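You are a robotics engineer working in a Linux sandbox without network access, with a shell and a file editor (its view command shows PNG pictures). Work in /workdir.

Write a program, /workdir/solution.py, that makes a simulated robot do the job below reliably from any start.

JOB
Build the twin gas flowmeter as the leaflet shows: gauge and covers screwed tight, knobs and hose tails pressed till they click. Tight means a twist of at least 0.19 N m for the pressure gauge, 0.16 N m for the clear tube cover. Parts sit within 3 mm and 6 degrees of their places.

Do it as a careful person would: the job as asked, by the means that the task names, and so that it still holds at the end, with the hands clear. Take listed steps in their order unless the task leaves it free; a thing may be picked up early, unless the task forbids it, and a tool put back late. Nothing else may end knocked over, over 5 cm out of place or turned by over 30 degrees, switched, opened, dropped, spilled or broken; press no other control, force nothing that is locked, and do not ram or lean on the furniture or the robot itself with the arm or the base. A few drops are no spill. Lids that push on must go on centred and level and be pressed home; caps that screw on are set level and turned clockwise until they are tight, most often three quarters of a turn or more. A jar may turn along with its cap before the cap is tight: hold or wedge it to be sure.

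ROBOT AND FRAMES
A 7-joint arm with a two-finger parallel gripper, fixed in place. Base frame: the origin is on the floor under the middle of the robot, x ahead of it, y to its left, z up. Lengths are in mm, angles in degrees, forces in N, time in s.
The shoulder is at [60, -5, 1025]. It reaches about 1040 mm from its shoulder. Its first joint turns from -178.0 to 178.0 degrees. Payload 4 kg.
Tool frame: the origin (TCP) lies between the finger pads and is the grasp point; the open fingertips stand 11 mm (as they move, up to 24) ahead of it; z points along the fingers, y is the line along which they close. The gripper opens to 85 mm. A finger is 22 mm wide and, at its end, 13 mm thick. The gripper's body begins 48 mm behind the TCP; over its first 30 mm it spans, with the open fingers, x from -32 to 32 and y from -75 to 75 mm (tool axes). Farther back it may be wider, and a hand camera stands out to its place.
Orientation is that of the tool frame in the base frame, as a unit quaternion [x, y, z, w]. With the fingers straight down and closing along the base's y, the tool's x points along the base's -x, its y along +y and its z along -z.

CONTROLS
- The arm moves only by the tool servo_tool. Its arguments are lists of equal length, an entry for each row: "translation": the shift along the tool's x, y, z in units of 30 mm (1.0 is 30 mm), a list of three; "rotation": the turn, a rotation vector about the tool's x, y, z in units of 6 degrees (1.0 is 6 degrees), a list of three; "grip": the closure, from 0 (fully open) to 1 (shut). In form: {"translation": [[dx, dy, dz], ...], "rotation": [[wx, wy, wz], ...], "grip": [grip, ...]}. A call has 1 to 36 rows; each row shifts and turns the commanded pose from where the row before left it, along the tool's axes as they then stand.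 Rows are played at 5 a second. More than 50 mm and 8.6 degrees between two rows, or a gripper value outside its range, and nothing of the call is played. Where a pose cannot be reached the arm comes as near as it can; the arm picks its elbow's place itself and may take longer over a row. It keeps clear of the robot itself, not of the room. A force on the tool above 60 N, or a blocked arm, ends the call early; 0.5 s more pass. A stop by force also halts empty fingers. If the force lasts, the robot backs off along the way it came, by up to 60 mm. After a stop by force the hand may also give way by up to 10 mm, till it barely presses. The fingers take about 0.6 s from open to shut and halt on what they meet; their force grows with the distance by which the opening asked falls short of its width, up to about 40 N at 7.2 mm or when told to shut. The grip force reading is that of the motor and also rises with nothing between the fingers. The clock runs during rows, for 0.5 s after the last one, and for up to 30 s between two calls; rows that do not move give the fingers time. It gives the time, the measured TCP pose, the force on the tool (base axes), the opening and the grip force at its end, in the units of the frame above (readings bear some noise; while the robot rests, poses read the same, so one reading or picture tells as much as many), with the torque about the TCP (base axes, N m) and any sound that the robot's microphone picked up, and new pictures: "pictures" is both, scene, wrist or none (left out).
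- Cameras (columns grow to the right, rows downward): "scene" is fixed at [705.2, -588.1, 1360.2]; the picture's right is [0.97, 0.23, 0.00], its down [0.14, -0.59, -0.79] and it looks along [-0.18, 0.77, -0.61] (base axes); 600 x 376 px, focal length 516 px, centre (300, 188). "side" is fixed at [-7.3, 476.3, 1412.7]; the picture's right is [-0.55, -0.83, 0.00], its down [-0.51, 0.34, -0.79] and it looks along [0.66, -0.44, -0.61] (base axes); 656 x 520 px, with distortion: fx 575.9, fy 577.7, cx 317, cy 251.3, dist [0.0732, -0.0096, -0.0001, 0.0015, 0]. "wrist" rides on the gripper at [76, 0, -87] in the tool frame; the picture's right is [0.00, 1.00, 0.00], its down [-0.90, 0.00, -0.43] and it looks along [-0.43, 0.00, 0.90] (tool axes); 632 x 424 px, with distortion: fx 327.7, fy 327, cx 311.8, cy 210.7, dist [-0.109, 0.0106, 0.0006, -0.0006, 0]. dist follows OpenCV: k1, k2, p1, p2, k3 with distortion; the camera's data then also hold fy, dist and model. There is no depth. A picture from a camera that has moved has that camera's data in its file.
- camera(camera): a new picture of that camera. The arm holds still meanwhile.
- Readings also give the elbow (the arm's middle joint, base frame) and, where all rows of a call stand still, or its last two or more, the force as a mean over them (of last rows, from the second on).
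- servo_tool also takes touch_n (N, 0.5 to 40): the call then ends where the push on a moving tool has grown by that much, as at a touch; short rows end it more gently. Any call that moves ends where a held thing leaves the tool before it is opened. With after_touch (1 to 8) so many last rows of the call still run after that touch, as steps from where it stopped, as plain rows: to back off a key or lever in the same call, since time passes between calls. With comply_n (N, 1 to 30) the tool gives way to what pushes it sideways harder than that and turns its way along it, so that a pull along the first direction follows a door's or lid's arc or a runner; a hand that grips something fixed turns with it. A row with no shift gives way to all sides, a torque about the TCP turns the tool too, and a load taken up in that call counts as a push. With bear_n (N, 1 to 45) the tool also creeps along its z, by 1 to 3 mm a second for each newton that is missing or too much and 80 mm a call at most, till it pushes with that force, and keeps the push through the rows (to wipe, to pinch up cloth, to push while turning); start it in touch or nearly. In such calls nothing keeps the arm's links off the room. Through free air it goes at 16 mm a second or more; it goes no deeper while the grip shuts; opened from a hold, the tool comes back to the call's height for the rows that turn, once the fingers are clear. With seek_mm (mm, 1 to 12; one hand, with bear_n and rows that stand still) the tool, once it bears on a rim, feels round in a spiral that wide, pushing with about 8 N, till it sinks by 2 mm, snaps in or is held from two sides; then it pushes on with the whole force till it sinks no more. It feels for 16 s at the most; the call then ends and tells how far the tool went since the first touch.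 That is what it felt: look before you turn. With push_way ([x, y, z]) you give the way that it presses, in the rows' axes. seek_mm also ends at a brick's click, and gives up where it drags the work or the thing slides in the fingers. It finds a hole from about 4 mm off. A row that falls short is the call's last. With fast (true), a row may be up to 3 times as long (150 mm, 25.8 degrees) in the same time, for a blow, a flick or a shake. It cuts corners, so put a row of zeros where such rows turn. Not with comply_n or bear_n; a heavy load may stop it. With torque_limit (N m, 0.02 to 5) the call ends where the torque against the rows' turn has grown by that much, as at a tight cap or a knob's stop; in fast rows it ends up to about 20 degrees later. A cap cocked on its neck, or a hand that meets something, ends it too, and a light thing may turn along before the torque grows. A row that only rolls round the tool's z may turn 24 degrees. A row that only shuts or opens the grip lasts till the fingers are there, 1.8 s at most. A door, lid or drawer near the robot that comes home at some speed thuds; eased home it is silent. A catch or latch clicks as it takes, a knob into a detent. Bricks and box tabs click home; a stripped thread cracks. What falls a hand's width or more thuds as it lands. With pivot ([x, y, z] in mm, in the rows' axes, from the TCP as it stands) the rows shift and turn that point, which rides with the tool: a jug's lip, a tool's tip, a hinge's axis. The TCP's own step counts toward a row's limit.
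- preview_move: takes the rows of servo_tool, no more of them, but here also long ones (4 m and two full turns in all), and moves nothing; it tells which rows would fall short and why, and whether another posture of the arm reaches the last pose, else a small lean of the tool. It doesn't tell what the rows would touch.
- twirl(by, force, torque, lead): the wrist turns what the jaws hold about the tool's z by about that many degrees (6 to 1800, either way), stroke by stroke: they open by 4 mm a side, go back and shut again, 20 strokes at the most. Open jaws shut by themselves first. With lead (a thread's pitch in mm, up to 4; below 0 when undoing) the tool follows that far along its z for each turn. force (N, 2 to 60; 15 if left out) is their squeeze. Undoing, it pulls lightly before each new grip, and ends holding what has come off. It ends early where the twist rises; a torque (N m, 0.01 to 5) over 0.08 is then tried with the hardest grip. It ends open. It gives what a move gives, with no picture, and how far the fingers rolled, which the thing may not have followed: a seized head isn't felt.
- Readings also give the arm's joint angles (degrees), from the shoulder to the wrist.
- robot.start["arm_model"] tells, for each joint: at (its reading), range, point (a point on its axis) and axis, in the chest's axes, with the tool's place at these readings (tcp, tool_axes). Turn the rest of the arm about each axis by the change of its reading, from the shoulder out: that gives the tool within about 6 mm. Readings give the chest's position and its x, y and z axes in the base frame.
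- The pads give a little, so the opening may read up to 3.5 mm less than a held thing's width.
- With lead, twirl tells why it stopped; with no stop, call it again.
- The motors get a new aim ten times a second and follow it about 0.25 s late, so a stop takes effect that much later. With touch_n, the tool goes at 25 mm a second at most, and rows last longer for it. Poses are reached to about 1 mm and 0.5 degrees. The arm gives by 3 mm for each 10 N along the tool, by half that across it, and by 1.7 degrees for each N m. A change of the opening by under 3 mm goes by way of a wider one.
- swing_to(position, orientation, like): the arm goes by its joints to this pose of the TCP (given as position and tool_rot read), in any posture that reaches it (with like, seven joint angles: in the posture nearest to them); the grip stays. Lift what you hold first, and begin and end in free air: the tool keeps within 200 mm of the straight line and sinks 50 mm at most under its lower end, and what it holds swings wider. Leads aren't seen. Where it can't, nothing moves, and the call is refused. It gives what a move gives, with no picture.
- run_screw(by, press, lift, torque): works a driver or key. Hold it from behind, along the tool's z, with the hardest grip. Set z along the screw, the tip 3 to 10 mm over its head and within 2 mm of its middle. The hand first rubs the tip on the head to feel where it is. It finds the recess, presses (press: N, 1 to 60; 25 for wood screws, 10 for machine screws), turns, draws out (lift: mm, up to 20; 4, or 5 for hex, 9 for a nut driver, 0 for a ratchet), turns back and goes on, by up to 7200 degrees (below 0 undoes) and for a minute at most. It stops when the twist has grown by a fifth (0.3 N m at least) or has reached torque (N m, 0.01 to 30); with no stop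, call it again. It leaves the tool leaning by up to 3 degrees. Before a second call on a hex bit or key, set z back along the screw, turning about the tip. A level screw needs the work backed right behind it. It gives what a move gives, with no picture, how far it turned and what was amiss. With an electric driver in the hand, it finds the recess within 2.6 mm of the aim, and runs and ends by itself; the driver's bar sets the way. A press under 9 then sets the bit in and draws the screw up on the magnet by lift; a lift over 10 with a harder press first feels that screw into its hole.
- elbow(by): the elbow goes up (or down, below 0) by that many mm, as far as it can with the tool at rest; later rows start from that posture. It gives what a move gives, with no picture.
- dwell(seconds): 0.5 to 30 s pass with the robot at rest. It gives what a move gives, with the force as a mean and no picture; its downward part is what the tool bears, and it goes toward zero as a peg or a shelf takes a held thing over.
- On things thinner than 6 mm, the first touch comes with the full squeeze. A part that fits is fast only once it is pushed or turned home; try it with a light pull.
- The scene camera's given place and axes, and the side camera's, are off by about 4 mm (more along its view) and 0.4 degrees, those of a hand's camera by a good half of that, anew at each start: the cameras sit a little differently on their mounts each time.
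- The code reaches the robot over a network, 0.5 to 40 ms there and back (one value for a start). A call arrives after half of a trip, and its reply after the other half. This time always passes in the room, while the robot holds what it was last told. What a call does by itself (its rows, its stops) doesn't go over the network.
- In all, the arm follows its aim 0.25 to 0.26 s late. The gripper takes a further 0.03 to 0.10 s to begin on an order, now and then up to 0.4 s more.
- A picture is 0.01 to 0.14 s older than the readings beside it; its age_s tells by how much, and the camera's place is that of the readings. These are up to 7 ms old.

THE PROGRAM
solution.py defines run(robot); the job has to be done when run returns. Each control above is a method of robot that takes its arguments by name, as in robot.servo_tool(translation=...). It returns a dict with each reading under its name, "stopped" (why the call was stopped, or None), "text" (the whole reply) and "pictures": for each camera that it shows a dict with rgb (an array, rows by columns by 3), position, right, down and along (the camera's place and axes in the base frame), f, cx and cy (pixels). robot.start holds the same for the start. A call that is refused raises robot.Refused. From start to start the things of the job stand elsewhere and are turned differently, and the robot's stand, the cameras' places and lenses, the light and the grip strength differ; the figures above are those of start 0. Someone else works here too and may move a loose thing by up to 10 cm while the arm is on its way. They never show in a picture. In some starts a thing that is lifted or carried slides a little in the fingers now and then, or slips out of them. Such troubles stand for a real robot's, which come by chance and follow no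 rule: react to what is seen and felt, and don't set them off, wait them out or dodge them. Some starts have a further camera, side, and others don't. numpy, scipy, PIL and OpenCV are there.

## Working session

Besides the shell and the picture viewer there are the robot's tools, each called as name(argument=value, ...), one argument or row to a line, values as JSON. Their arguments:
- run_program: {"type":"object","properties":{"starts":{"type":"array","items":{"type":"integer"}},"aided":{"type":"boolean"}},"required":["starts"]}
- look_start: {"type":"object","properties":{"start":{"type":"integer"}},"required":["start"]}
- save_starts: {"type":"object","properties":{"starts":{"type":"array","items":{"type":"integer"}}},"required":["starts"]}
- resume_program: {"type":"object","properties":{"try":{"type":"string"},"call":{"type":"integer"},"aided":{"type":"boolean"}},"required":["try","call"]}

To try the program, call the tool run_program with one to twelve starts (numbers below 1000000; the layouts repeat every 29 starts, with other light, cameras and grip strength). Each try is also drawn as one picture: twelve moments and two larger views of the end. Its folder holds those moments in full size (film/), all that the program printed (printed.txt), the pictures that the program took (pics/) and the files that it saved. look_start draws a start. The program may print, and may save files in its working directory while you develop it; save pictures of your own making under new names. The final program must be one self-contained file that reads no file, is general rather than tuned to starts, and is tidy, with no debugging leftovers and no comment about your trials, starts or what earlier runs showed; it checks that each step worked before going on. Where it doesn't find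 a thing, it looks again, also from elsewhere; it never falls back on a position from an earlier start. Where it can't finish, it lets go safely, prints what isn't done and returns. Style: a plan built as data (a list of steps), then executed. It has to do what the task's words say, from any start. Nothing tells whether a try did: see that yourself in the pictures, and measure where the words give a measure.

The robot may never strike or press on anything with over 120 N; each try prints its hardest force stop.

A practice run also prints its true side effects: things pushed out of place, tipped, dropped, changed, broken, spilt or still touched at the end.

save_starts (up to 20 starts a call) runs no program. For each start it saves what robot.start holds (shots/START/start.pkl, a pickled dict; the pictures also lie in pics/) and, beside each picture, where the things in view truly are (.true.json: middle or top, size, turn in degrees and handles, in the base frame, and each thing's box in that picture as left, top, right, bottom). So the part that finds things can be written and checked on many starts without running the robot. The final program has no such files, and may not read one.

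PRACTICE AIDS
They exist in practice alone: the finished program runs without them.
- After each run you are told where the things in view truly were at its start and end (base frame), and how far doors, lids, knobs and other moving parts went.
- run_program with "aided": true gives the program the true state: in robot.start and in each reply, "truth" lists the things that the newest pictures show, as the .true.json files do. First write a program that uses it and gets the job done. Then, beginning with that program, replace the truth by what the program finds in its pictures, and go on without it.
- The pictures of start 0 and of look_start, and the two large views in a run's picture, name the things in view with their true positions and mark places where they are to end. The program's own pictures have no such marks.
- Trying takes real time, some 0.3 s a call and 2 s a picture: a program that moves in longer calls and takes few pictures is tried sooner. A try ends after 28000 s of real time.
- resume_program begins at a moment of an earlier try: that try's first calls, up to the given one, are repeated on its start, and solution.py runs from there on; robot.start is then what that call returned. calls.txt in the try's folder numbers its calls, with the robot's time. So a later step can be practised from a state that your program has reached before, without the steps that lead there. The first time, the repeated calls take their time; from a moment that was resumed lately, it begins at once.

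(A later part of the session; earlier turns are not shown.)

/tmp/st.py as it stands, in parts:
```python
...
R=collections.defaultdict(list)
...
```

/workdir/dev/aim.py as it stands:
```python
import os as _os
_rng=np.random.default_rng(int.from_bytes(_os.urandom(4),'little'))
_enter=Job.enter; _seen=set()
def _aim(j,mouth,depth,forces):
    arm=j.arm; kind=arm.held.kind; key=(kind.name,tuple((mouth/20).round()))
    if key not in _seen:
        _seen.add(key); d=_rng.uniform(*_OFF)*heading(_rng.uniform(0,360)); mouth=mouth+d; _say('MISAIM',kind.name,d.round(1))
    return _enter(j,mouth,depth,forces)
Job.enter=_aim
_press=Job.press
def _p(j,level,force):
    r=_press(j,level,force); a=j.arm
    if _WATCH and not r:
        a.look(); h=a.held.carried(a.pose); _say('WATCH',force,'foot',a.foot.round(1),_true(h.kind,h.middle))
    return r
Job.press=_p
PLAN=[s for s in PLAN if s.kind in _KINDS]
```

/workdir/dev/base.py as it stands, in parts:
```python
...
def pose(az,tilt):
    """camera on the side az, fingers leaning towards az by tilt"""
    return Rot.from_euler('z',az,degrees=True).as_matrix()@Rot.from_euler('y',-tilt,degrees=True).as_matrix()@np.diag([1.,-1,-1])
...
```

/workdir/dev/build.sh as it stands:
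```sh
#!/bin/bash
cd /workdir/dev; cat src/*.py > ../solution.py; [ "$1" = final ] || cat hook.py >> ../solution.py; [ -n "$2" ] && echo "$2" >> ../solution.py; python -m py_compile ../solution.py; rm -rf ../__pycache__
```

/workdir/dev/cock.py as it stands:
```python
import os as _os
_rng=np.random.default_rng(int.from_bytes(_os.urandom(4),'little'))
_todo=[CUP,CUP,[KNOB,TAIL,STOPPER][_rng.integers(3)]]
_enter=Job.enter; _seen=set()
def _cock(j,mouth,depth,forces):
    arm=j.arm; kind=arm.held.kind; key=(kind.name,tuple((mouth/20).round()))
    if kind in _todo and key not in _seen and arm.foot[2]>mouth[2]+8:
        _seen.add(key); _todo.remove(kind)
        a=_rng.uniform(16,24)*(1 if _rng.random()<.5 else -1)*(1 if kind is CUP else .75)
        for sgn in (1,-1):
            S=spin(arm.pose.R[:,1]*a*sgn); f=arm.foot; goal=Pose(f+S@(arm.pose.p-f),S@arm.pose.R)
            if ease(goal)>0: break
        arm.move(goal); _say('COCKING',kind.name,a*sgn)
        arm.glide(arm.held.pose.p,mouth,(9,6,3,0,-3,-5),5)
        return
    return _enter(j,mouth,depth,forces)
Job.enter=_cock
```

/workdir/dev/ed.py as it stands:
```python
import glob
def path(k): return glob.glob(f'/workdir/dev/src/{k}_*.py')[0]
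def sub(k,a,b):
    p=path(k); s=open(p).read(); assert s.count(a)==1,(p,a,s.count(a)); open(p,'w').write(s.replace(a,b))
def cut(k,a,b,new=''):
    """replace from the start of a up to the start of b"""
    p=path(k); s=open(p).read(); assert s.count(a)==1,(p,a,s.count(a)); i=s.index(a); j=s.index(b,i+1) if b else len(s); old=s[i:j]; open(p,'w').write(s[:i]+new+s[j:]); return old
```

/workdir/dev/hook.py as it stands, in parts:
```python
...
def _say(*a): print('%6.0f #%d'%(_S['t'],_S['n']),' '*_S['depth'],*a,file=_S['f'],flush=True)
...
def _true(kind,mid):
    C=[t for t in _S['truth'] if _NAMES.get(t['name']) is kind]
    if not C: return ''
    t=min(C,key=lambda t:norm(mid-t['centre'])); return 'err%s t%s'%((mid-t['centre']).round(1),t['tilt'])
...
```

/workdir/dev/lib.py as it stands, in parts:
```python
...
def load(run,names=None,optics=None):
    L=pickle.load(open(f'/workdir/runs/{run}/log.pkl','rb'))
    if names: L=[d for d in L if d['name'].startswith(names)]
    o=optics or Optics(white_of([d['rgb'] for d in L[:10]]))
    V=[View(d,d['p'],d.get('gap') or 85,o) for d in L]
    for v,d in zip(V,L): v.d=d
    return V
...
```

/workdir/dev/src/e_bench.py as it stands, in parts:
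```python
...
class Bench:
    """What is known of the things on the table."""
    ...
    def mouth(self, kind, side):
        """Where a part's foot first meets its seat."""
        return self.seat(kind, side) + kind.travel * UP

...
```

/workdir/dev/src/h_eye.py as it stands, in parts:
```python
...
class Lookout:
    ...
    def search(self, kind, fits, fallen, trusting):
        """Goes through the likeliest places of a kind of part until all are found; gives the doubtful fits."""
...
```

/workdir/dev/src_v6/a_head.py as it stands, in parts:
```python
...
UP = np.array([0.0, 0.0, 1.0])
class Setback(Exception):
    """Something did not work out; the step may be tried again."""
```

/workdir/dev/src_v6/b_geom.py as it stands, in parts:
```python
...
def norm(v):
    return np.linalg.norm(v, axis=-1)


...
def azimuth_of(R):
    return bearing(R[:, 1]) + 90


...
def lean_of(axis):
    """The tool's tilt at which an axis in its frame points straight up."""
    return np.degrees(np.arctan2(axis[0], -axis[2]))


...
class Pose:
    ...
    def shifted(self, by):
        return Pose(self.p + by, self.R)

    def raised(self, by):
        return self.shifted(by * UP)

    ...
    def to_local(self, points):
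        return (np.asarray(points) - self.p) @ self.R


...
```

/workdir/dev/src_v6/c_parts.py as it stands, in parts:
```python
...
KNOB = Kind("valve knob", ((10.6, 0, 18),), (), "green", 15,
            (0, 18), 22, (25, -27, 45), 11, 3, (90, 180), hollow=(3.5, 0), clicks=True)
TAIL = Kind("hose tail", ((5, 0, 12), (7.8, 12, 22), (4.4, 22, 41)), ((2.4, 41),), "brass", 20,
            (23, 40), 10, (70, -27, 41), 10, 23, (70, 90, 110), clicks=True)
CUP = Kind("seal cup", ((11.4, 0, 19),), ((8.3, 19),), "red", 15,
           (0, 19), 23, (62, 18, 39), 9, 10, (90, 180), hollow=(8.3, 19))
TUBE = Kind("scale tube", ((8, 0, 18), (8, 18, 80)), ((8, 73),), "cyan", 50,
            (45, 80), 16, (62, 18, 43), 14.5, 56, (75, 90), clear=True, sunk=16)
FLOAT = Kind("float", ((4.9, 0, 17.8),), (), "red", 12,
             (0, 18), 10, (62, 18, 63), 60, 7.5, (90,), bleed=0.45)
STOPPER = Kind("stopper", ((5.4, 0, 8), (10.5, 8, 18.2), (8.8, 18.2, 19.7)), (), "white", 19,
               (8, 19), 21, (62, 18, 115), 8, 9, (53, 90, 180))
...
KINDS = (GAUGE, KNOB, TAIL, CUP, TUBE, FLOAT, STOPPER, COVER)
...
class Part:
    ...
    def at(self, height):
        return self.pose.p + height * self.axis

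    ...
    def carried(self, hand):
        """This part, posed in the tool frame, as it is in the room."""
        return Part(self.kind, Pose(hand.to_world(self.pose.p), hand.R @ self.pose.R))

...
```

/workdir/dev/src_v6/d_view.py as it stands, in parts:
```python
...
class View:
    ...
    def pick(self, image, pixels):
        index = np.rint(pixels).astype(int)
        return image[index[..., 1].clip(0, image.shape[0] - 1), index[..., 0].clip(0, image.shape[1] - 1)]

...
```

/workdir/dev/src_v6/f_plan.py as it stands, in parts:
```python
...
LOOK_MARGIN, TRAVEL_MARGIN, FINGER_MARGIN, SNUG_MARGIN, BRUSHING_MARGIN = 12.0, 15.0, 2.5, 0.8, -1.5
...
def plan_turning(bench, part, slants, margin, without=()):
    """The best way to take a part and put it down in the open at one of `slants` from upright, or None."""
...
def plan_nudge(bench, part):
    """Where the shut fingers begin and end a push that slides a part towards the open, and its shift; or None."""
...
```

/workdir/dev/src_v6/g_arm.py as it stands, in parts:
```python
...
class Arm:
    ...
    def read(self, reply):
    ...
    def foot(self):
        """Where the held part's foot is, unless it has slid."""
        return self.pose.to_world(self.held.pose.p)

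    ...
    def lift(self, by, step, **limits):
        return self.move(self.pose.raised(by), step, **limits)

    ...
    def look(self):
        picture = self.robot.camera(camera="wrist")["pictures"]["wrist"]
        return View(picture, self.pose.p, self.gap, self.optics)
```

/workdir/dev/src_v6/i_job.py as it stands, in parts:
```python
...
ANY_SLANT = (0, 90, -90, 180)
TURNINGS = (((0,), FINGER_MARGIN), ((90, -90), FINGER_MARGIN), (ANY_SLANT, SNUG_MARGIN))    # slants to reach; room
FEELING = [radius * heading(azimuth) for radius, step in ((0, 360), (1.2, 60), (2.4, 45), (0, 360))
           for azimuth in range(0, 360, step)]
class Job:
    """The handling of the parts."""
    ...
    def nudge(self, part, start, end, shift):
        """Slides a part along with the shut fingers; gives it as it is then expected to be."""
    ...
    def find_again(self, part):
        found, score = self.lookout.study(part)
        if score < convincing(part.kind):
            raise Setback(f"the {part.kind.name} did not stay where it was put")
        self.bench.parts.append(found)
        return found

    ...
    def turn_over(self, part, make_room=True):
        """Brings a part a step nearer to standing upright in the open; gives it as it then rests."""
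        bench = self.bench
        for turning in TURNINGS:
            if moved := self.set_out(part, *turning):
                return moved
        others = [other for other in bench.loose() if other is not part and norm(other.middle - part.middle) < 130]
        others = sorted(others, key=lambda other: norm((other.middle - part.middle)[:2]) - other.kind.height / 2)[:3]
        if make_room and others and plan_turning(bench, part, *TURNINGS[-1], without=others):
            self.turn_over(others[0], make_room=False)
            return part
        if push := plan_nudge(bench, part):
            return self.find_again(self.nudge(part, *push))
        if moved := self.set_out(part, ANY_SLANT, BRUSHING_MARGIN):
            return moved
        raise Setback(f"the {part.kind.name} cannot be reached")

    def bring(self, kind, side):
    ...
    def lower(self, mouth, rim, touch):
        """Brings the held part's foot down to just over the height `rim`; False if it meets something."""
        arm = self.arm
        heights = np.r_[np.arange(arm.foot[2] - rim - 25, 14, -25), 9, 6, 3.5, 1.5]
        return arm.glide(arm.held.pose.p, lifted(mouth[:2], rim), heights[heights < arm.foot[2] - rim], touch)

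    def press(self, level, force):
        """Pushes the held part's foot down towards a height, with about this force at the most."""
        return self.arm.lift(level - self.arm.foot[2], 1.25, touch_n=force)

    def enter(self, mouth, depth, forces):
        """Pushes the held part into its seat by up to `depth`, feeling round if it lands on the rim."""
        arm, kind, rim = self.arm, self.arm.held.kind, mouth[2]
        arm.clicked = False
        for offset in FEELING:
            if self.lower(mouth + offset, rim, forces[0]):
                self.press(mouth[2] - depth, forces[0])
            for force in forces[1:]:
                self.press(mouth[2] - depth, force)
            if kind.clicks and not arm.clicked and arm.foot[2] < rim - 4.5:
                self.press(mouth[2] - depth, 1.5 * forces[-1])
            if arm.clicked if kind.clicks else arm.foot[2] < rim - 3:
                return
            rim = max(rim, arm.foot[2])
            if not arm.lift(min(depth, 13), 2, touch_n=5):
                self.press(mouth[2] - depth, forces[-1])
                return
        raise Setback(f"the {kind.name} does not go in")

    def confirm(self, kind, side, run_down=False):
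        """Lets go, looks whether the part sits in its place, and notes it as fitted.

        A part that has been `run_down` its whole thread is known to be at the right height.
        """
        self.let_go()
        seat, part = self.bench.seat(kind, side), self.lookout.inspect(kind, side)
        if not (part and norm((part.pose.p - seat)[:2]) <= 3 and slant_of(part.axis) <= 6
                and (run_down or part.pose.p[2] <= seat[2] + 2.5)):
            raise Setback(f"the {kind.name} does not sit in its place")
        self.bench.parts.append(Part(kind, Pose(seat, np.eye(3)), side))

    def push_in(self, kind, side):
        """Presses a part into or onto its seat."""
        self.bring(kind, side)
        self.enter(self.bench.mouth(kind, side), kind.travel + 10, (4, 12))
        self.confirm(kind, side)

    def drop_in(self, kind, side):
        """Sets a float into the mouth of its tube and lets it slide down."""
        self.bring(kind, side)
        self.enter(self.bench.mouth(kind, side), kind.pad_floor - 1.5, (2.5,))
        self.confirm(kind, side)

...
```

```bash
cd /workdir/dev; for s in 17 18 19; do echo == $s; ./lg 034_start$s 'MISAIM|WATCH|enter|SETBACK|inspect' 130 | cut -d' ' -f3- | sed 's/WATCH //; s/foot //' | head -95 | paste -sd'|' | sed 's/|\(#[0-9]* \(MISAIM\|enter\|\/\|inspect\)\)/\n\1/g; s/|#[0-9]* /|/g; s/err\[[^]]*\] //g'; done
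```

```text
== 17
#94 MISAIM seal cup [2.1 0.4 0.]|4 [782.8 65.8 787.8] t0|12 [782.2 66. 787.3] t0|4 [784.3 65.5 788.9] t0|12 [783.7 65.5 788.6] t0|4 [784.2 67.1 789.] t0|12 [783.4 67.2 788.5] t0|4 [783.1 67. 788.2] t0|12 [782.9 66.9 788.1] t0|4 [782. 66.3 786.8] t0|12 [782.2 66.2 779.3] t0
#138 enter [783.3 66.01 788.] 19 [4 12] foot-mouth [-1.12 0.17 -8.69]
#149 inspect cup -1 => <cup [782. 66. 788.] s0 t0> (1s)
#166 MISAIM seal cup [1.3 2.4 0.]|4 [658.9 63.3 787.8] t0|12 [658.9 62.9 787.4] t0|4 [659.9 63.2 788.2] t0|12 [660.3 63.3 788.6] t0|4 [658.3 65.3 788.9] t0|12 [658.5 65.1 788.9] t0|4 [656.9 65. 788.8] t0|12 [656.9 65. 788.8] t0|4 [657.8 62.3 786.3] t0|12 [657.9 62.3 779.1] t0
#210 enter [658.6 63.62 788.] 19 [4 12] foot-mouth [-0.74 -1.35 -8.9]
#218 inspect cup 1 => <cup [657. 62. 788.] s0 t0>
#236 MISAIM scale tube [1.4 2.3 0.]|4 [782.6 68. 797.] t1|12 [783. 67.3 794.9] t1|4 [783.5 67.7 796.7] t1|12 [784.4 67.7 795.2] t2|4 [783. 68.2 796.] t2|12 [782.9 67.5 782.8] t2
#262 enter [782.6 67.92 797.5] 24.5 [4 12] foot-mouth [0.25 -0.44 -14.7]
#275 inspect tube -1 => <tube [781. 66. 821.] s1 t0>
#293 MISAIM scale tube [-2.3 -1.2 0.]|4 [654.9 60.3 798.] t0|12 [655.7 60.2 797.8] t1|4 [656.5 60.1 797.6] t1|12 [656.6 60.4 797.5] t2|4 [655.4 60.2 797.8] t2|12 [656.4 60.1 797.7] t4|4 [655.3 60.4 797.6] t4|12 [656.5 60.7 797.5] t5|4 [653.9 60. 797.5] t5|12 [654.8 60.2 798.] t6|4 [654.8 59.6 797.7] t6|12 [656.1 59.3 797.9] t7|4 [656.2 58.9 797.8] t7|12 [657.3 59.4 797.6] t8|4 [658.2 60.5 797.4] t8|12 [658.6 60.8 797.3] t9|4 [656. 61.6 797.6] t9|12 [657.4 61.7 797.3] t10|4 [655.3 62.2 797.3] t10|12 [655.9 62.3 797.2] t11|4 [653.6 61.9 797.6] t11|12 [654.1 61.3 797.6] t11|4 [652.9 60.7 797.6] t11|12 [652.7 60.7 796.9] t12|4 [653.5 57.8 796.9] t12|12 [653.7 58. 797.1] t13|4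 [654.2 57.1 797.1] t13|12 [655.6 57.5 796.5] t15|4 [656.7 58.4 796.8] t15|12 [657.4 58.5 796.6] t16|4 [655. 60.3 789.1] t16|12 [656.8 61.2 786.2] t21
#436 enter [655.03 60.04 797.5] 24.5 [4 12] foot-mouth [1.79 1.17 -11.3] (1s)
#445 inspect tube 1
#445 /push_in/confirm SETBACK the scale tube does not sit in its place
#478 inspect tube 1
#486 inspect tube -1 => <tube [781. 66. 822.] s1 t0>|4 [657. 60.9 782.9] t1|12 [656.9 60.8 782.9] t1
#570 enter [657.33 61.24 797.5] 24.5 [4 12] foot-mouth [-0.48 -0.39 -14.6]
#579 inspect tube 1 => <tube [657. 61. 821.] s0 t0>
== 18
#104 MISAIM seal cup [-1.7 -1.1 0.]|4 [680.3 118.7 789.4] t1|12 [683.6 119.3 787.] t13|4 [683. 118.6 787.6] t13|12 [685.3 120. 785.6] t15|4 [682.1 119.5 787.6] t16|12 [682.9 119.1 786.8] t18|4 [681.3 118.7 787.4] t18|12 [682.8 118.8 787.2] t18|4 [680.1 118.6 788.1] t18|12 [681.6 118.8 787.4] t19|4 [682.6 116.8 788.5] t19|12 [682.5 117.5 788.2] t19|4 [681.2 117.6 788.2] t19|12 [682.2 118.8 787.2] t19|4 [684.3 119.2 786.4] t19|12 [684.5 119.6 786.1] t19|4 [684.8 119.8 785.6] t19|12 [684.9 119.8 785.5] t19|4 [682.2 121.8 788.8] t19|12 [682.3 121.7 788.6] t19|4 [679.7 120.2 788.2] t19|12 [680.7 119.4 787.7] t19|4 [679.7 120.1 788.2] t19|12 [681.2 119.2 787.5] t19|4 [679.5 118.7 788.] t19|12 [680.9 118.3 787.7] t19|4 [681.1 116.9 788.7] t19|12 [681.6 117.3 788.5] t19|4 [682.4 117. 788.5] t19|12 [682.8 117.1 788.4] t19|4 [682.2 119. 787.] t19|12 [682.6 119. 786.9] t19
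#248 /push_in/enter SETBACK the seal cup does not go in
#293 inspect cup -1 (1s)|4 [683.5 119.7 779.1] t0|12 [683.6 119.7 779.1] t0
#324 enter [682.86 119.54 788.] 19 [4 12] foot-mouth [0.79 0.17 -8.9]
#332 inspect cup -1 => <cup [683. 119. 787.] s0 t0>
#376 MISAIM seal cup [0.1 -2.3 0.]|4 [804.9 135.5 787.7] t0|12 [805.8 136.2 787.1] t0|4 [806.5 135.5 787.8] t0|12 [806.6 136. 787.4] t0|4 [805.9 136.1 786.9] t0|12 [806. 136.4 786.6] t1|4 [805.1 136.6 779.4] t1|12 [805.2 136.7 779.3] t1
#411 enter [805.74 134.88 788.] 19 [4 12] foot-mouth [-0.57 1.79 -8.71]
#425 inspect cup 1 => <cup [805. 137. 789.] s1 t0> (1s)
#442 MISAIM scale tube [0.3 -2.6 0.]|4 [682.8 116.8 798.2] t0|12 [683.4 116.4 798.2] t0|4 [684.5 118.3 796.5] t0|12 [685.7 117.8 797.9] t0|4 [683.7 118.4 783.1] t1|12 [683.9 118.4 783.1] t1
#468 enter [683.14 116.89 797.5] 24.5 [4 12] foot-mouth [0.8 1.48 -14.4]
#477 inspect tube -1 => <tube [683. 119. 820.] s1 t0>
#492 /push_in/bring/carry SETBACK the scale tube slipped out of the fingers
#529 inspect tube 1
#538 inspect tube -1 => <tube [683. 119. 821.] s0 t0>
#561 MISAIM scale tube [-1.6 1.4 0.]|4 [804.9 137.9 781.9] t0
#568 enter [803.99 138.6 797.5] 24.5 [4 12] foot-mouth [0.88 -0.74 -15.6]
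#581 inspect tube 1 => <tube [805. 137. 823.] s1 t0> (1s)
== 19
#85 MISAIM seal cup [-2.4 -1. 0.]|4 [769.3 87.7 789.] t1|12 [773.7 90.5 786.2] t14|4 [771.3 88.5 788.2] t14|12 [773.3 90.1 786.2] t22|4 [770.1 89.3 787.3] t23|12 [773.3 90.2 785.9] t28|4 [768.9 89.5 787.7] t28|12 [769.5 89. 787.4] t28|4 [768.9 88.4 787.9] t28|12 [770.1 89.3 787.1] t28|4 [769.5 88.3 787.7] t28|12 [771.1 88.6 787.4] t28|4 [771.1 88.1 787.7] t28|12 [771.1 89.1 786.8] t30|4 [772.4 88.9 786.8] t30|12 [774. 90.5 785.2] t31|4 [772.5 90.1 786.] t31|12 [774.1 90.2 784.5] t37
#165 enter [769.81 88.61 788.] 19 [4 12] foot-mouth [4.24 1.54 -3.55]
#178 inspect cup -1 (1s)
#178 /push_in/confirm SETBACK the seal cup does not sit in its place
#215 inspect cup -1 (1s)
#276 /recover/find_missing SETBACK not in sight: seal cup
#313 inspect cup -1 (1s)
#344 /push_in/bring/turn_over/set_out/take SETBACK the fingers did not close on the seal cup
#381 inspect cup -1 (1s)
#419 /recover/find_missing SETBACK not in sight: seal cup
#456 inspect cup -1 (1s)
#501 /recover/find_missing SETBACK not in sight: seal cup
#538 inspect cup -1 (1s)
#576 /recover/find_missing SETBACK not in sight: seal cup
#613 inspect cup -1 (1s)
#670 /recover/find_missing SETBACK not in sight: seal cup
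```

```bash
cd /workdir; cat > /tmp/st2.py <<'E'
import sys; sys.argv=['', '024,028,033','none']
exec(open('/tmp/st.py').read())
np.set_printoptions(precision=2)
E=[]
for k,C in R.items():
    if k[-1]=='!': continue
    for c in C:
        rows=c['rows']; z=np.array([r[0][2]-c['mouth'][2] for r in rows])
        i=next((i for i,r in enumerate(rows) if r[1] or z[i]<-2),None)
        if i is None or i<4: continue
        E.append([np.r_[(rows[j][0]-c['mouth'])] for j in range(i-4,i+1)])
E=np.array(E); print(E.shape)
print('mean',E.mean(0)); print('std',E.std(0))
for a in range(4):
    for ax in (0,1,2): print(a,ax,round(np.corrcoef(E[:,a,ax],E[:,a+1,ax])[0,1],2),end=' | ')
    print()
h=np.hypot(*E[:,3,:2].T); print('hover err pct',np.percentile(h,[25,50,75,90,97]))
miss=E[:,4,2]>-3
for lo,hi in ((0,.4),(.4,.7),(.7,1),(1,1.4),(1.4,9)):
    m=(h>=lo)&(h<hi); print(lo,hi,m.sum(),miss[m].mean().round(2))
E
python /tmp/st2.py | tail -22
```

```text
cover! [('033_start253', '#716')]
(379, 5, 3)
mean [[-0.04  0.08  8.83]
 [-0.02 -0.01  6.07]
 [ 0.03  0.03  3.44]
 [ 0.01  0.    1.53]
 [ 0.25  0.04 -8.33]]
std [[0.65 0.68 0.72]
 [0.53 0.59 0.57]
 [0.51 0.56 0.57]
 [0.46 0.54 0.56]
 [0.46 0.47 3.88]]
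0 0 -0.16 | 0 1 -0.32 | 0 2 -0.29 | 
1 0 -0.32 | 1 1 -0.43 | 1 2 -0.35 | 
2 0 -0.37 | 2 1 -0.49 | 2 2 -0.4 | 
3 0 0.3 | 3 1 0.51 | 3 2 0.04 | 
hover err pct [0.38 0.59 0.85 1.07 1.3 ]
0 0.4 101 0.09
0.4 0.7 131 0.11
0.7 1 94 0.18
1 1.4 46 0.22
1.4 9 7 0.14
```

```bash
cd /workdir/dev; python - <<'E'
from ed import *
cut('i','    def enter(self','    def confirm(self','''    def enter(self, mouth, depth, light, firm):
        """Pushes the held part into its seat by up to `depth`, feeling round if it lands on the rim.

        A firm push waits until the part has begun to go in, since on the rim it would swing the part in the fingers.
        """
        arm, kind, rim, bottom = self.arm, self.arm.held.kind, mouth[2], mouth[2] - depth
        arm.clicked, enough = False, 3.0
        for offset in FEELING:
            if self.lower(mouth + offset, rim, light):
                self.press(bottom, light)
            if arm.foot[2] > rim - 3:
                enough = min(kind.travel, depth) - 2.5
            if firm and arm.foot[2] < rim - 1:
                self.press(bottom, firm)
            if kind.clicks and not arm.clicked and arm.foot[2] < rim - 4.5:
                self.press(bottom, 1.5 * firm)
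            if arm.clicked if kind.clicks else arm.foot[2] < rim - enough:
                return
            rim = max(rim, arm.foot[2])
            if not arm.lift(min(depth, 13), 2, touch_n=5):
                self.press(bottom, firm or light)
                return
        raise Setback(f"the {kind.name} does not go in")

''')
sub('i','kind.travel + 10, (4, 12))','kind.travel + 10, light=4, firm=12)')
sub('i','kind.pad_floor - 1.5, (2.5,))','kind.pad_floor - 1.5, light=2.5, firm=0)')
sub('i','''        if push := plan_nudge(bench, part):
            return self.find_again(self.nudge(part, *push))
''','''        if push := plan_nudge(bench, part):
            before, part = part.middle, self.find_again(self.nudge(part, *push))
            if norm(part.middle - before) > 4:
                return part
            bench.snags.append(push[0])
''')
E
sed -i 's/def _aim(j,mouth,depth,forces)/def _aim(j,mouth,depth,**forces)/; s/_enter(j,mouth,depth,forces)/_enter(j,mouth,depth,**forces)/' aim.py
sed -i 's/def _cock(j,mouth,depth,forces)/def _cock(j,mouth,depth,**forces)/; s/_enter(j,mouth,depth,forces)/_enter(j,mouth,depth,**forces)/' cock.py
cat /tmp/t41.py | head -70
cat > /tmp/t60.py <<'E'
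import sys; sys.path.insert(0,'/workdir/dev')
from lib import *
B=pickle.load(open('/workdir/runs/033_start249/bench.pkl','rb')); L=pickle.load(open('/workdir/runs/033_start249/log.pkl','rb'))
K={k.name:k for k in KINDS}
for n in (520,570):
    d=next(d for d in L if d['n']>=n)
    b=Bench(Pose(*B['block']),Pose(*B['tray']),(Pose(*B['leaflet'][0]),B['leaflet'][1]),[Part(K[a],Pose(p,R),s) for a,p,R,s in d['parts']],B['firm'])
    f=[p for p in b.parts if p.slanting]
    if not f: b.parts.append(P); f=[P]
    P=f[0]; print(n,P.middle,P.axis,b.block.to_local(P.pose.p),b.block.to_local(P.at(80)))
    for t in TURNINGS+((ANY_SLANT,BRUSHING_MARGIN),):
        tr=plan_turning(b,P,*t); print(t,tr and (b.block.to_local(tr.pick.p),azimuth_of(tr.pick.R),lean_of(tr.pick.R[2]),tr.opening))
    print('nudge',plan_nudge(b,P))
E
python /tmp/t60.py
```

```text
import re
from t4 import *
LF={}
for run,(p,h) in pickle.load(open('/workdir/v/leaflets.pkl','rb')).items(): LF[int(run.split('start')[1])%29]=(Pose(*p),h)
for f in glob.glob('/workdir/runs/01[68]*/bench.pkl'):
    run=f.split('/')[-2]; s=int(run.split('start')[1])%29
    if s not in LF:
        face,half=bench_load(run).leaflet; LF[s]=(Pose(face.p-face.R[:,1]*(face.p[2]-TABLE)/face.R[2,1]+8*face.R[:,0],face.R),213.)
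def at_step(s,i):
    b=bench_of(s); b.leaflet=LF[s]; b.note_table()
    for n,st in enumerate(PLAN[1:]):
        if not b.loose(st.kind): 
            if n==i: return b,None,st
            continue
        p=max(b.loose(st.kind), key=lambda p: p.upright * 500 + norm(p.pose.p - b.seat(st.kind, -st.side)) - norm(p.pose.p - b.seat(st.kind, st.side)))
        if n==i: return b,p,st
        p.pose=Pose(b.seat(st.kind,st.side),np.eye(3)); p.side=st.side
def case(seed,mode):
    rng=np.random.default_rng(seed)
    while 1:
        s=int(rng.integers(29)); i=int(rng.choice([3,4,9,10,11,12]) if mode!='all' else rng.integers(15)); b,p,st=at_step(s,i)
        if p is None or p.kind is TUBE: continue
        if mode=='lying' and p.upright: continue
        ob=Obstacles(b,[p]); g=b.ground(p.middle[:2])
        xy=p.middle[:2]+rng.uniform(50,100)*heading(rng.uniform(0,360))[:2]
        ax=heading(rng.uniform(0,360)) if p.slanting or mode=='fallen' else p.axis
        q=Part(p.kind,resting(p.kind,ax,xy,g,p.kind.height/2))
        if (b.ground(q.surface()[:,:2])!=g).any() or ob.clearance(q.surface()+2*UP,table=False)<3: continue
        p.pose=q.pose; return s,b,p,st
if __name__=='__main__':
    if sys.argv[1]=='count':
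        print([(s,[(p.kind.name[-5:],round(slant_of(p.axis))) for p in bench_of(s).parts if not p.upright]) for s in range(29) if any(not p.upright for p in bench_of(s).parts)]); sys.exit()
    for seed in eval(sys.argv[2]):
        s,b,p,st=case(seed,sys.argv[1]); t0=time.time(); m=p.middle; room=Obstacles(b,[p]).clearance(p.surface()+2*UP,table=False); sl=slant_of(p.axis)
        r=simulate(b,p); print(seed,'L%d'%s,p.kind.name[-5:],m.round(),'s%.0f r%.0f room%.0f'%(sl,norm((m-SHOULDER)[:2]),room),r,'%.0fs'%(time.time()-t0),flush=True)
520 [767.09  84.43 788.37] [ 0.96  0.29 -0.03] [-10.07   9.35  49.69] [-87.27 -11.46  47.05]
((0,), 2.5) None
((90, -90), 2.5) None
((0, 90, -90, 180), 0.8) None
((0, 90, -90, 180), -1.5) (array([-57.35,  -3.4 ,  66.05]), np.float64(17.020830609251576), np.float64(0.0), 29.0)
nudge (Pose(p=array([732.78,  10.2 , 807.04]), R=array([[ 0.34,  0.92,  0.2 ],
       [ 0.8 , -0.39,  0.46],
       [ 0.5 ,  0.  , -0.87]])), Pose(p=array([749.28,  38.78, 807.04]), R=array([[ 0.34,  0.92,  0.2 ],
       [ 0.8 , -0.39,  0.46],
       [ 0.5 ,  0.  , -0.87]])), array([5.  , 8.66, 0.  ]))
570 [767.09  84.43 788.37] [ 0.96  0.29 -0.03] [-10.07   9.35  49.69] [-87.27 -11.46  47.05]
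((0,), 2.5) None
((90, -90), 2.5) None
((0, 90, -90, 180), 0.8) None
((0, 90, -90, 180), -1.5) (array([-57.35,  -3.4 ,  66.05]), np.float64(17.020830609251576), np.float64(0.0), 29.0)
nudge (Pose(p=array([732.78,  10.2 , 807.04]), R=array([[ 0.34,  0.92,  0.2 ],
       [ 0.8 , -0.39,  0.46],
       [ 0.5 ,  0.  , -0.87]])), Pose(p=array([749.28,  38.78, 807.04]), R=array([[ 0.34,  0.92,  0.2 ],
       [ 0.8 , -0.39,  0.46],
       [ 0.5 ,  0.  , -0.87]])), array([5.  , 8.66, 0.  ]))
```

```bash
cd /workdir/dev; ./build.sh dev "_OFF=(1.5,2.6); _WATCH=True; _KINDS=(None,KNOB,TAIL,CUP,TUBE,FLOAT,STOPPER)
$(cat aim.py)"
```

```text
(no output)
```

run_program(
  starts=[17,18,19,8],
  aided=true,
)

```text
start 17: the program ran to its end; ended at 1059 s after 672 calls; force stops 0; side effects: none; picture: runs/035_start17/film.png
truly, at the start (base frame, mm): gas block middle [719.0, 77.0, 768.0], turned -178.0 degrees; rubber seal cup middle [409.0, 390.0, 769.0], turned 75.0 degrees; scale tube middle [445.0, 481.0, 784.0], turned -45.0 degrees; red float middle [354.0, 243.0, 749.0], turned 139.0 degrees; white tube stopper middle [602.0, 342.0, 750.0], turned 130.0 degrees; rubber seal cup middle [415.0, 545.0, 769.0], turned 43.0 degrees; scale tube middle [490.0, 436.0, 784.0], turned -45.0 degrees; red float middle [585.0, 251.0, 749.0], turned 176.0 degrees; white tube stopper middle [657.0, 270.0, 750.0], turned 155.0 degrees; pressure gauge middle [335.0, 326.0, 776.0], turned -45.0 degrees; clear tube cover middle [378.0, 504.0, 811.0], turned 126.0 degrees; green valve knob middle [361.0, 436.0, 769.0], turned -18.0 degrees; brass hose tail middle [168.0, 321.0, 760.0], turned 151.0 degrees; clear tube cover middle [490.0, 371.0, 811.0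], turned -39.0 degrees; green valve knob middle [317.0, 400.0, 769.0], turned -138.0 degrees; brass hose tail middle [427.0, 128.0, 760.0], turned -28.0 degrees
truly, at the end (base frame, mm): gas block middle [719.0, 78.0, 768.0], turned -178.0 degrees; rubber seal cup middle [657.0, 61.0, 788.0], turned 62.0 degrees; scale tube middle [656.0, 61.0, 823.0], turned -60.0 degrees; red float middle [657.0, 62.0, 812.0], turned 114.0 degrees; white tube stopper middle [656.0, 61.0, 865.0], turned 104.0 degrees; rubber seal cup middle [781.0, 66.0, 788.0], turned -157.0 degrees; scale tube middle [781.0, 66.0, 823.0], turned 5.0 degrees; red float middle [782.0, 65.0, 812.0], turned -139.0 degrees; white tube stopper middle [781.0, 66.0, 865.0], turned 121.0 degrees; pressure gauge middle [335.0, 326.0, 776.0], turned -45.0 degrees; clear tube cover middle [378.0, 504.0, 811.0], turned 126.0 degrees; green valve knob middle [743.0, 110.0, 794.0], turned -66.0 degrees; brass hose tail middle [788.0, 112.0, 802.0], turned -16.0 degrees; clear tube cover middle [490.0, 371.0, 811.0], turned -39.0 degrees; green valve knob middle [693.0, 108.0, 794.0], turned -156.0 degrees; brass hose tail middle [648.0, 106.0, 802.0], turned -35.0 degrees
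The flowmeter is built.

start 18: the program ran to its end; ended at 1516 s after 895 calls; force stops 0; side effects: none; picture: runs/035_start18/film.png
truly, at the start (base frame, mm): gas block middle [746.0, 115.0, 768.0], turned 8.0 degrees; rubber seal cup middle [612.0, 365.0, 769.0], turned -37.0 degrees; scale tube middle [622.0, 413.0, 784.0], turned -45.0 degrees; red float middle [390.0, 289.0, 749.0], turned 166.0 degrees; white tube stopper middle [475.0, 447.0, 750.0], turned 150.0 degrees; rubber seal cup middle [626.0, 260.0, 769.0], turned 95.0 degrees; scale tube middle [667.0, 368.0, 784.0], turned -45.0 degrees; red float middle [409.0, 273.0, 749.0], turned -49.0 degrees; white tube stopper middle [378.0, 248.0, 750.0], turned 31.0 degrees; pressure gauge middle [513.0, 258.0, 776.0], turned -45.0 degrees; clear tube cover middle [560.0, 327.0, 811.0], turned 26.0 degrees; green valve knob middle [588.0, 195.0, 769.0], turned 173.0 degrees; brass hose tail middle [635.0, 514.0, 760.0], turned -174.0 degrees; clear tube cover middle [713.0, 318.0, 811.0], turned -45.0 degrees; green valve knob middle [640.0, 335.0, 769.0], turned 63.0 degrees; brass hose tail middle [517.0, 498.0, 760.0], turned -66.0 degrees
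truly, at the end (base frame, mm): gas block middle [746.0, 115.0, 768.0], turned 8.0 degrees; rubber seal cup middle [806.0, 138.0, 788.0], turned 45.0 degrees; scale tube middle [682.0, 120.0, 823.0], turned -71.0 degrees; red float middle [806.0, 137.0, 812.0], turned -91.0 degrees; white tube stopper middle [805.0, 138.0, 865.0], turned 152.0 degrees; rubber seal cup middle [682.0, 120.0, 788.0], turned 83.0 degrees; scale tube middle [806.0, 138.0, 823.0], turned -36.0 degrees; red float middle [682.0, 120.0, 812.0], turned 161.0 degrees; white tube stopper middle [683.0, 120.0, 865.0], turned 3.0 degrees; pressure gauge middle [513.0, 258.0, 776.0], turned -45.0 degrees; clear tube cover middle [560.0, 327.0, 811.0], turned 26.0 degrees; green valve knob middle [726.0, 80.0, 794.0], turned 160.0 degrees; brass hose tail middle [820.0, 94.0, 802.0], turned 150.0 degrees; clear tube cover middle [713.0, 318.0, 811.0], turned -45.0 degrees; green valve knob middle [775.0, 87.0, 794.0], turned -109.0 degrees; brass hose tail middle [681.0, 74.0, 802.0], turned -105.0 degrees
seat the right seal cup: the seal cup slipped out of the fingers
put the stopper on the right tube: the stopper slipped out of the fingers
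The flowmeter is built.

start 19: the program ran to its end; ended at 970 s after 667 calls; force stops 0; side effects: none; picture: runs/035_start19/film.png
truly, at the start (base frame, mm): gas block middle [730.0, 42.0, 768.0], turned -119.0 degrees; rubber seal cup middle [539.0, 141.0, 769.0], turned -92.0 degrees; scale tube middle [587.0, 378.0, 784.0], turned -45.0 degrees; red float middle [747.0, 317.0, 749.0], turned -97.0 degrees; white tube stopper middle [325.0, 283.0, 750.0], turned 171.0 degrees; rubber seal cup middle [682.0, 307.0, 769.0], turned -102.0 degrees; scale tube middle [632.0, 332.0, 784.0], turned -45.0 degrees; red float middle [759.0, 284.0, 749.0], turned 37.0 degrees; white tube stopper middle [388.0, 196.0, 750.0], turned -26.0 degrees; pressure gauge middle [477.0, 223.0, 776.0], turned -45.0 degrees; clear tube cover middle [469.0, 320.0, 811.0], turned -9.0 degrees; green valve knob middle [447.0, 257.0, 769.0], turned 122.0 degrees; brass hose tail middle [567.0, 56.0, 760.0], turned -173.0 degrees; clear tube cover middle [546.0, 431.0, 811.0], turned 72.0 degrees; green valve knob middle [632.0, 257.0, 769.0], turned -11.0 degrees; brass hose tail middle [318.0, 238.0, 760.0], turned 43.0 degrees
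truly, at the end (base frame, mm): gas block middle [730.0, 42.0, 768.0], turned -119.0 degrees; rubber seal cup middle [713.0, -18.0, 788.0], turned -109.0 degrees; scale tube middle [713.0, -18.0, 823.0], turned -38.0 degrees; red float middle [713.0, -18.0, 812.0], turned -141.0 degrees; white tube stopper middle [773.0, 89.0, 865.0], turned 27.0 degrees; rubber seal cup middle [773.0, 90.0, 788.0], turned -103.0 degrees; scale tube middle [773.0, 90.0, 823.0], turned -68.0 degrees; red float middle [772.0, 90.0, 812.0], turned 39.0 degrees; white tube stopper middle [712.0, -18.0, 865.0], turned -58.0 degrees; pressure gauge middle [477.0, 223.0, 776.0], turned -45.0 degrees; clear tube cover middle [469.0, 320.0, 811.0], turned -9.0 degrees; green valve knob middle [691.0, 36.0, 794.0], turned 21.0 degrees; brass hose tail middle [669.0, -3.0, 802.0], turned -179.0 degrees; clear tube cover middle [546.0, 431.0, 811.0], turned 72.0 degrees; green valve knob middle [715.0, 80.0, 794.0], turned -28.0 degrees; brass hose tail middle [737.0, 119.0, 802.0], turned 130.0 degrees
The flowmeter is built.

start 8: the program ran to its end; ended at 744 s after 519 calls; force stops 0; side effects: none; picture: runs/035_start8/film.png
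truly, at the start (base frame, mm): gas block middle [650.0, 44.0, 768.0], turned -122.0 degrees; rubber seal cup middle [363.0, 451.0, 769.0], turned 25.0 degrees; scale tube middle [453.0, 446.0, 784.0], turned -48.0 degrees; red float middle [462.0, 188.0, 749.0], turned 126.0 degrees; white tube stopper middle [251.0, 479.0, 750.0], turned 68.0 degrees; rubber seal cup middle [400.0, 254.0, 769.0], turned -29.0 degrees; scale tube middle [496.0, 399.0, 784.0], turned -48.0 degrees; red float middle [644.0, 227.0, 749.0], turned -7.0 degrees; white tube stopper middle [582.0, 442.0, 750.0], turned -164.0 degrees; pressure gauge middle [336.0, 297.0, 776.0], turned -48.0 degrees; clear tube cover middle [405.0, 495.0, 811.0], turned -48.0 degrees; green valve knob middle [272.0, 404.0, 769.0], turned -73.0 degrees; brass hose tail middle [206.0, 312.0, 760.0], turned 147.0 degrees; clear tube cover middle [492.0, 306.0, 811.0], turned 150.0 degrees; green valve knob middle [313.0, 374.0, 769.0], turned -138.0 degrees; brass hose tail middle [727.0, 248.0, 760.0], turned 123.0 degrees
truly, at the end (base frame, mm): gas block middle [650.0, 44.0, 768.0], turned -122.0 degrees; rubber seal cup middle [694.0, 89.0, 788.0], turned -2.0 degrees; scale tube middle [628.0, -16.0, 823.0], turned -142.0 degrees; red float middle [628.0, -15.0, 812.0], turned 140.0 degrees; white tube stopper middle [628.0, -15.0, 865.0], turned -2.0 degrees; rubber seal cup middle [628.0, -16.0, 788.0], turned -68.0 degrees; scale tube middle [694.0, 89.0, 823.0], turned -82.0 degrees; red float middle [694.0, 88.0, 812.0], turned -1.0 degrees; white tube stopper middle [694.0, 89.0, 865.0], turned 164.0 degrees; pressure gauge middle [336.0, 297.0, 776.0], turned -48.0 degrees; clear tube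 cover middle [405.0, 495.0, 811.0], turned -48.0 degrees; green valve knob middle [610.0, 40.0, 794.0], turned -131.0 degrees; brass hose tail middle [586.0, 2.0, 802.0], turned 82.0 degrees; clear tube cover middle [492.0, 306.0, 811.0], turned 150.0 degrees; green valve knob middle [637.0, 82.0, 794.0], turned 174.0 degrees; brass hose tail middle [661.0, 120.0, 802.0], turned 114.0 degrees
The flowmeter is built.
```

```bash
cd /workdir/dev; cat > /tmp/w.py <<'E'
import re,sys,glob
for f in sorted(glob.glob(f'/workdir/runs/{sys.argv[1]}*/log.txt')):
    print('==',f.split('/')[3]); o=''
    for l in open(f):
        if m:=re.search(r'(MISAIM|SLID) \w* ?(\w+) (.*)',l): o+=f'{m[1][0]} {m[2]} {m[3]}: '
        elif m:=re.search(r'WATCH ([\d.]+) foot \[([^\]]*)\].* t(\d+)',l): o+=f'{"F" if float(m[1])>5 else ""}{float(m[2].split()[2])%100:.1f}{"t"+m[3] if int(m[3])>1 else ""} '
        elif m:=re.search(r' enter .*foot-mouth \[([^\]]*)\]',l): print(o,'=>',m[1].split()[2]); o=''
        elif 'SETBACK' in l: print(o,l.split('SETBACK')[1].strip()); o=''
E
python /tmp/w.py 035
```

```text
== 035_start17
M knob [-1.6 -2.   0. ]: 98.2 98.2 98.5 98.2 98.2 98.3 98.3 98.2 88.4 F87.3  => -8.71
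M knob [-2.1  1.3  0. ]: 95.2 93.6 F85.0  => -10.99
M tail [-1.   2.1  0. ]: 82.0 F81.0  => -10.
M tail [-2.2  1.   0. ]: 85.1 F85.1  => -5.9
M cup [ 0.9 -2.3  0. ]: 86.8 F86.7 86.7 F86.6 86.1 F86.2 86.6 F86.5 86.4 F86.4 86.5 F86.5 86.6 F86.6 86.6 F86.6 86.7 F86.8 78.4 F78.4  => -9.6
M cup [-1.9 -1.4  0. ]: 87.9 88.8 80.9 F80.7  => -7.3
M tube [-1.7 -1.1  0. ]: 98.1 83.0 F83.0  => -14.5
M tube [-0.8 -1.9  0. ]: 96.0 F82.9  => -14.6
M t [1.5 2.  0. ]:  => -6.2
M t [ 0.7 -1.9  0. ]:  => -5.6
M r [-1.4  1.2  0. ]: 55.0  => -8.01
M r [-1.6  1.4  0. ]: 54.7 F54.7  => -8.3
== 035_start18
M knob [-1.3 -1.5  0. ]: 95.5 95.3 94.7  => -11.8
M knob [-1.6  1.4  0. ]: 96.1 94.7 F85.2  => -10.8
M tail [-2.2 -0.8  0. ]: 91.9 89.3 F81.1  => -9.9
M tail [0.1 1.6 0. ]: 82.2 F81.0  => -9.98
M cup [ 0.9 -2.4  0. ]: 88.7 88.8 87.3 F78.8  => -9.2
 the seal cup slipped out of the fingers
M cup [-1.5 -0.6  0. ]: 88.9 88.0 89.0 89.0 88.9 88.9 86.2  => -9.01
M tube [-2.4  0.9  0. ]: 98.0 83.1 F83.1  => -14.4
M tube [0.8 1.6 0. ]: 98.1 83.4 F83.4  => -14.1
M t [-2.   0.6  0. ]:  => -5.39
M t [ 0.3 -2.5  0. ]: 62.9 62.9  => -6.3
M r [ 1.2 -1.1  0. ]: 54.9t2 F55.0t2  => -7.99
 the stopper slipped out of the fingers
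M r [-2.  -1.3  0. ]: 62.9 62.9 54.9  => -8.1
== 035_start19
M knob [0.  2.2 0. ]: 94.4 F84.5  => -11.5
M knob [ 2.  -1.2  0. ]: 95.8 95.6 95.4 94.5 F84.5  => -11.48
M tail [ 0.2 -1.9  0. ]: 82.2 F81.2  => -9.79
M tail [2.1 1.3 0. ]: 90.9 91.9 91.3 91.9 89.9 F80.9  => -10.09
M cup [-1.2 -1.7  0. ]: 88.7t2 88.3t2 88.2 88.5t2 88.5t2 88.4t2 88.7t2 88.5t2 79.0t2 F79.0t2  => -9.01
M cup [-0.4  1.5  0. ]: 79.5 F79.4  => -8.6
M tube [ 0.9 -1.7  0. ]: 96.1 F94.9 91.6 F82.8  => -14.7
M tube [ 1.8 -1.8  0. ]: 98.1 98.1 98.1 98.0 98.0 98.0 98.0 98.1 97.9 95.8 F83.1  => -14.4
M t [ 1.2 -1.1  0. ]:  => -5.2
M t [-1.5 -0.3  0. ]: 62.7  => -5.6
M r [-0.5 -1.5  0. ]: 54.7  => -8.52
M r [-2.1 -0.4  0. ]: 62.9 55.1  => -7.99
== 035_start8
M knob [-1.5  0.8  0. ]: 95.4 84.7 F84.6  => -11.4
M knob [-0.6  1.4  0. ]: 85.6 F84.6  => -11.4
M tail [-1.2  1.4  0. ]: 92.1 89.9 F80.8  => -10.24
M tail [-2.4  0.1  0. ]: 90.5 82.2 F81.2  => -9.8
M cup [-2.4 -0.4  0. ]: 88.9 87.8 F79.0  => -9.
M cup [-2.3 -1.2  0. ]: 86.4t2 F79.6t2  => -8.4
M tube [-1.1 -1.2  0. ]: 83.0 F83.0  => -14.49
M tube [-1.  -1.5  0. ]: 96.3 F83.1  => -14.4
M t [ 2.3 -0.9  0. ]:  => -6.8
M t [1.9 1.5 0. ]: 63.1 63.2 63.0 63.1  => -5.7
M r [0.4 1.7 0. ]: 55.0 F55.0  => -8.03
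M r [-0.8  2.4  0. ]: 62.5 55.1 F55.3  => -7.7
```

```bash
cd /workdir/dev; ./lg 033_start251 | awk '/bring gauge/{f=1} f' | head -14 | cut -c1-150; ./lg 033_start253 | awk '/bring cover/{f=1} f' | head -8 | cut -c1-150
cat > slid2.py <<'E'
import os as _os
_rng=np.random.default_rng(int.from_bytes(_os.urandom(4),'little'))
_todo=[TUBE,TAIL,KNOB,CUP,STOPPER,FLOAT]*2
_take=Job.take
def _slid(j,part,plan):
    kind=part.kind
    if kind not in _todo or not part.upright: return _take(j,part,plan)
    d=(kind.slack-3.5)*_rng.uniform(.25,1)
    def plan2():
        t=plan()
        if t: t.pick=t.pick.raised(d)
        return t
    try: t=_take(j,part,plan2)
    except Setback: _todo.remove(kind); raise
    if t:
        _todo.remove(kind); h=j.arm.held; j.arm.held=Part(kind,h.pose.shifted(j.arm.pose.R.T@(d*UP))); _say('SLID',kind.name,round(d,1))
    return t
Job.take=_slid
_press=Job.press
def _p(j,level,force):
    r=_press(j,level,force); a=j.arm
    if not r:
        a.look(); h=a.held.carried(a.pose); _say('WATCH',force,'foot',a.foot.round(1),_true(h.kind,h.middle))
    return r
Job.press=_p
PLAN=[s for s in PLAN if s.kind in (None,KNOB,TAIL,CUP,TUBE,FLOAT,STOPPER)]
E
./build.sh dev "$(cat slid2.py)"
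```

```text
 126 #80 bring gauge 1 => T(P[481. 221. 796.] az-32 t5 > P[746. 36. 823.] az3 t5 w42+13 [-150 150]) (3s)
 128 #81 foot [742.8 36.1 807.3] az3 F [0.3, 1.1, 0.9] Tz 0.01 [-0.02, 0.02] gap 41.3 q [-7 6 68 -2] STOP 5
 128 #82 foot [742.8 36.1 807.3] az3 F [1.1, 0.9, 0.3] Tz -0.02 [-0.05, 0.01] gap 41.3 q [-7 6 68 -2] STOP 2
 130 #83 foot [742.8 36.1 807.3] az3 F [0.4, 0.2, 0.1] Tz -0.05 [0.01, 0.02] gap 41.3 q [-7 6 68 -2] STOP 2
 131 #84 foot [742.8 36.1 807.3] az3 F [0.6, 0.1, 0.1] Tz -0.02 [-0.02, 0.0] gap 41.3 q [-7 6 68 -2] STOP 3
 132 #85 foot [742.8 36.1 807.3] az3 F [1.3, 1.4, 0.5] Tz 0.0 [-0.03, -0.03] gap 41.3 q [-7 6 68 -2] STOP 2
 133 #86 foot [742.8 36.1 807.3] az3 F [1.0, 1.0, -0.5] Tz -0.02 [-0.01, 0.0] gap 41.3 q [-7 6 68 -2] STOP 2
 134 #87 foot [742.8 36.1 807.3] az3 F [1.3, -0.1, 1.2] Tz 0.03 [0.01, -0.02] gap 41.3 q [-7 6 68 -2] STOP 2
 135 #88 foot [742.8 36.1 807.3] az3 F [-0.5, 0.6, -0.3] Tz -0.02 [-0.04, 0.0] gap 41.3 q [-7 6 68 -2] STOP 2
 136 #89 foot [742.8 36.1 807.3] az3 F [0.3, 0.6, 0.1] Tz -0.01 [-0.02, -0.03] gap 41.3 q [-7 6 68 -2] STOP 3
 137 #90 foot [742.8 36.1 807.3] az3 F [-0.4, 0.4, 0.5] Tz 0.03 [-0.06, -0.06] gap 41.3 q [-7 6 68 -2] STOP 2
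 138 #91 foot [742.8 36.1 807.3] az3 F [0.2, 0.1, -0.3] Tz -0.03 [-0.02, -0.01] gap 41.3 q [-7 6 68 -2] STOP 2
 139 #92 foot [742.8 36.1 807.3] az3 F [0.4, 0.4, -0.2] Tz -0.01 [-0.01, 0.0] gap 41.3 q [-7 6 68 -2] STOP 2
 140 #93 foot [742.8 36.1 807.3] az3 F [0.4, 0.0, 0.1] Tz 0.04 [-0.03, -0.04] gap 41.3 q [-7 6 68 -2] STOP 3
 1304 #716 bring cover -1 => T(P[585. 318. 863.] az31 t15 > P[766. -41. 882.] az-3 t15 w36+13 [-80 80]) (2s)
 1316 #721 foot [765.2 -41.5 800.3] az-3 F [-0.4, 0.4, 0.1] Tz -0.01 [-0.09, 0.04] gap 35.5 q [2 -2 57 1] STOP 4
 1318 #722 foot [765.7 -41.1 800.8] az-3 F [0.0, 0.4, -0.2] Tz -0.02 [0.0, -0.01] gap 35.5 q [2 -2 57 1] STOP 4
 1319 #723 foot [766.2 -41.6 800.6] az-3 F [0.7, -0.7, 0.3] Tz 0.01 [0.0, -0.01] gap 35.5 q [2 -2 57 1] STOP 3
 1322 #725 foot [765.9 -40.8 800.5] az-3 F [0.0, 0.0, -0.4] Tz -0.01 [0.01, -0.07] gap 35.5 q [2 -2 57 1] STOP 5
 1324 #727 foot [765.6 -41.1 800.3] az-3 F [-0.3, -0.2, -0.4] Tz -0.03 [0.0, -0.09] gap 35.5 q [2 -2 57 1] STOP 4
 1325 #728 foot [765.2 -41.2 800.3] az-3 F [2.8, -1.0, -0.9] Tz 0.02 [0.05, -0.1] gap 35.5 q [2 -2 57 1] STOP 2
 1326 #729 foot [765.1 -41.3 800.3] az-3 F [0.3, -0.7, 1.1] Tz -0.03 [0.06, -0.12] gap 35.5 q [2 -2 57 1] STOP 3
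```

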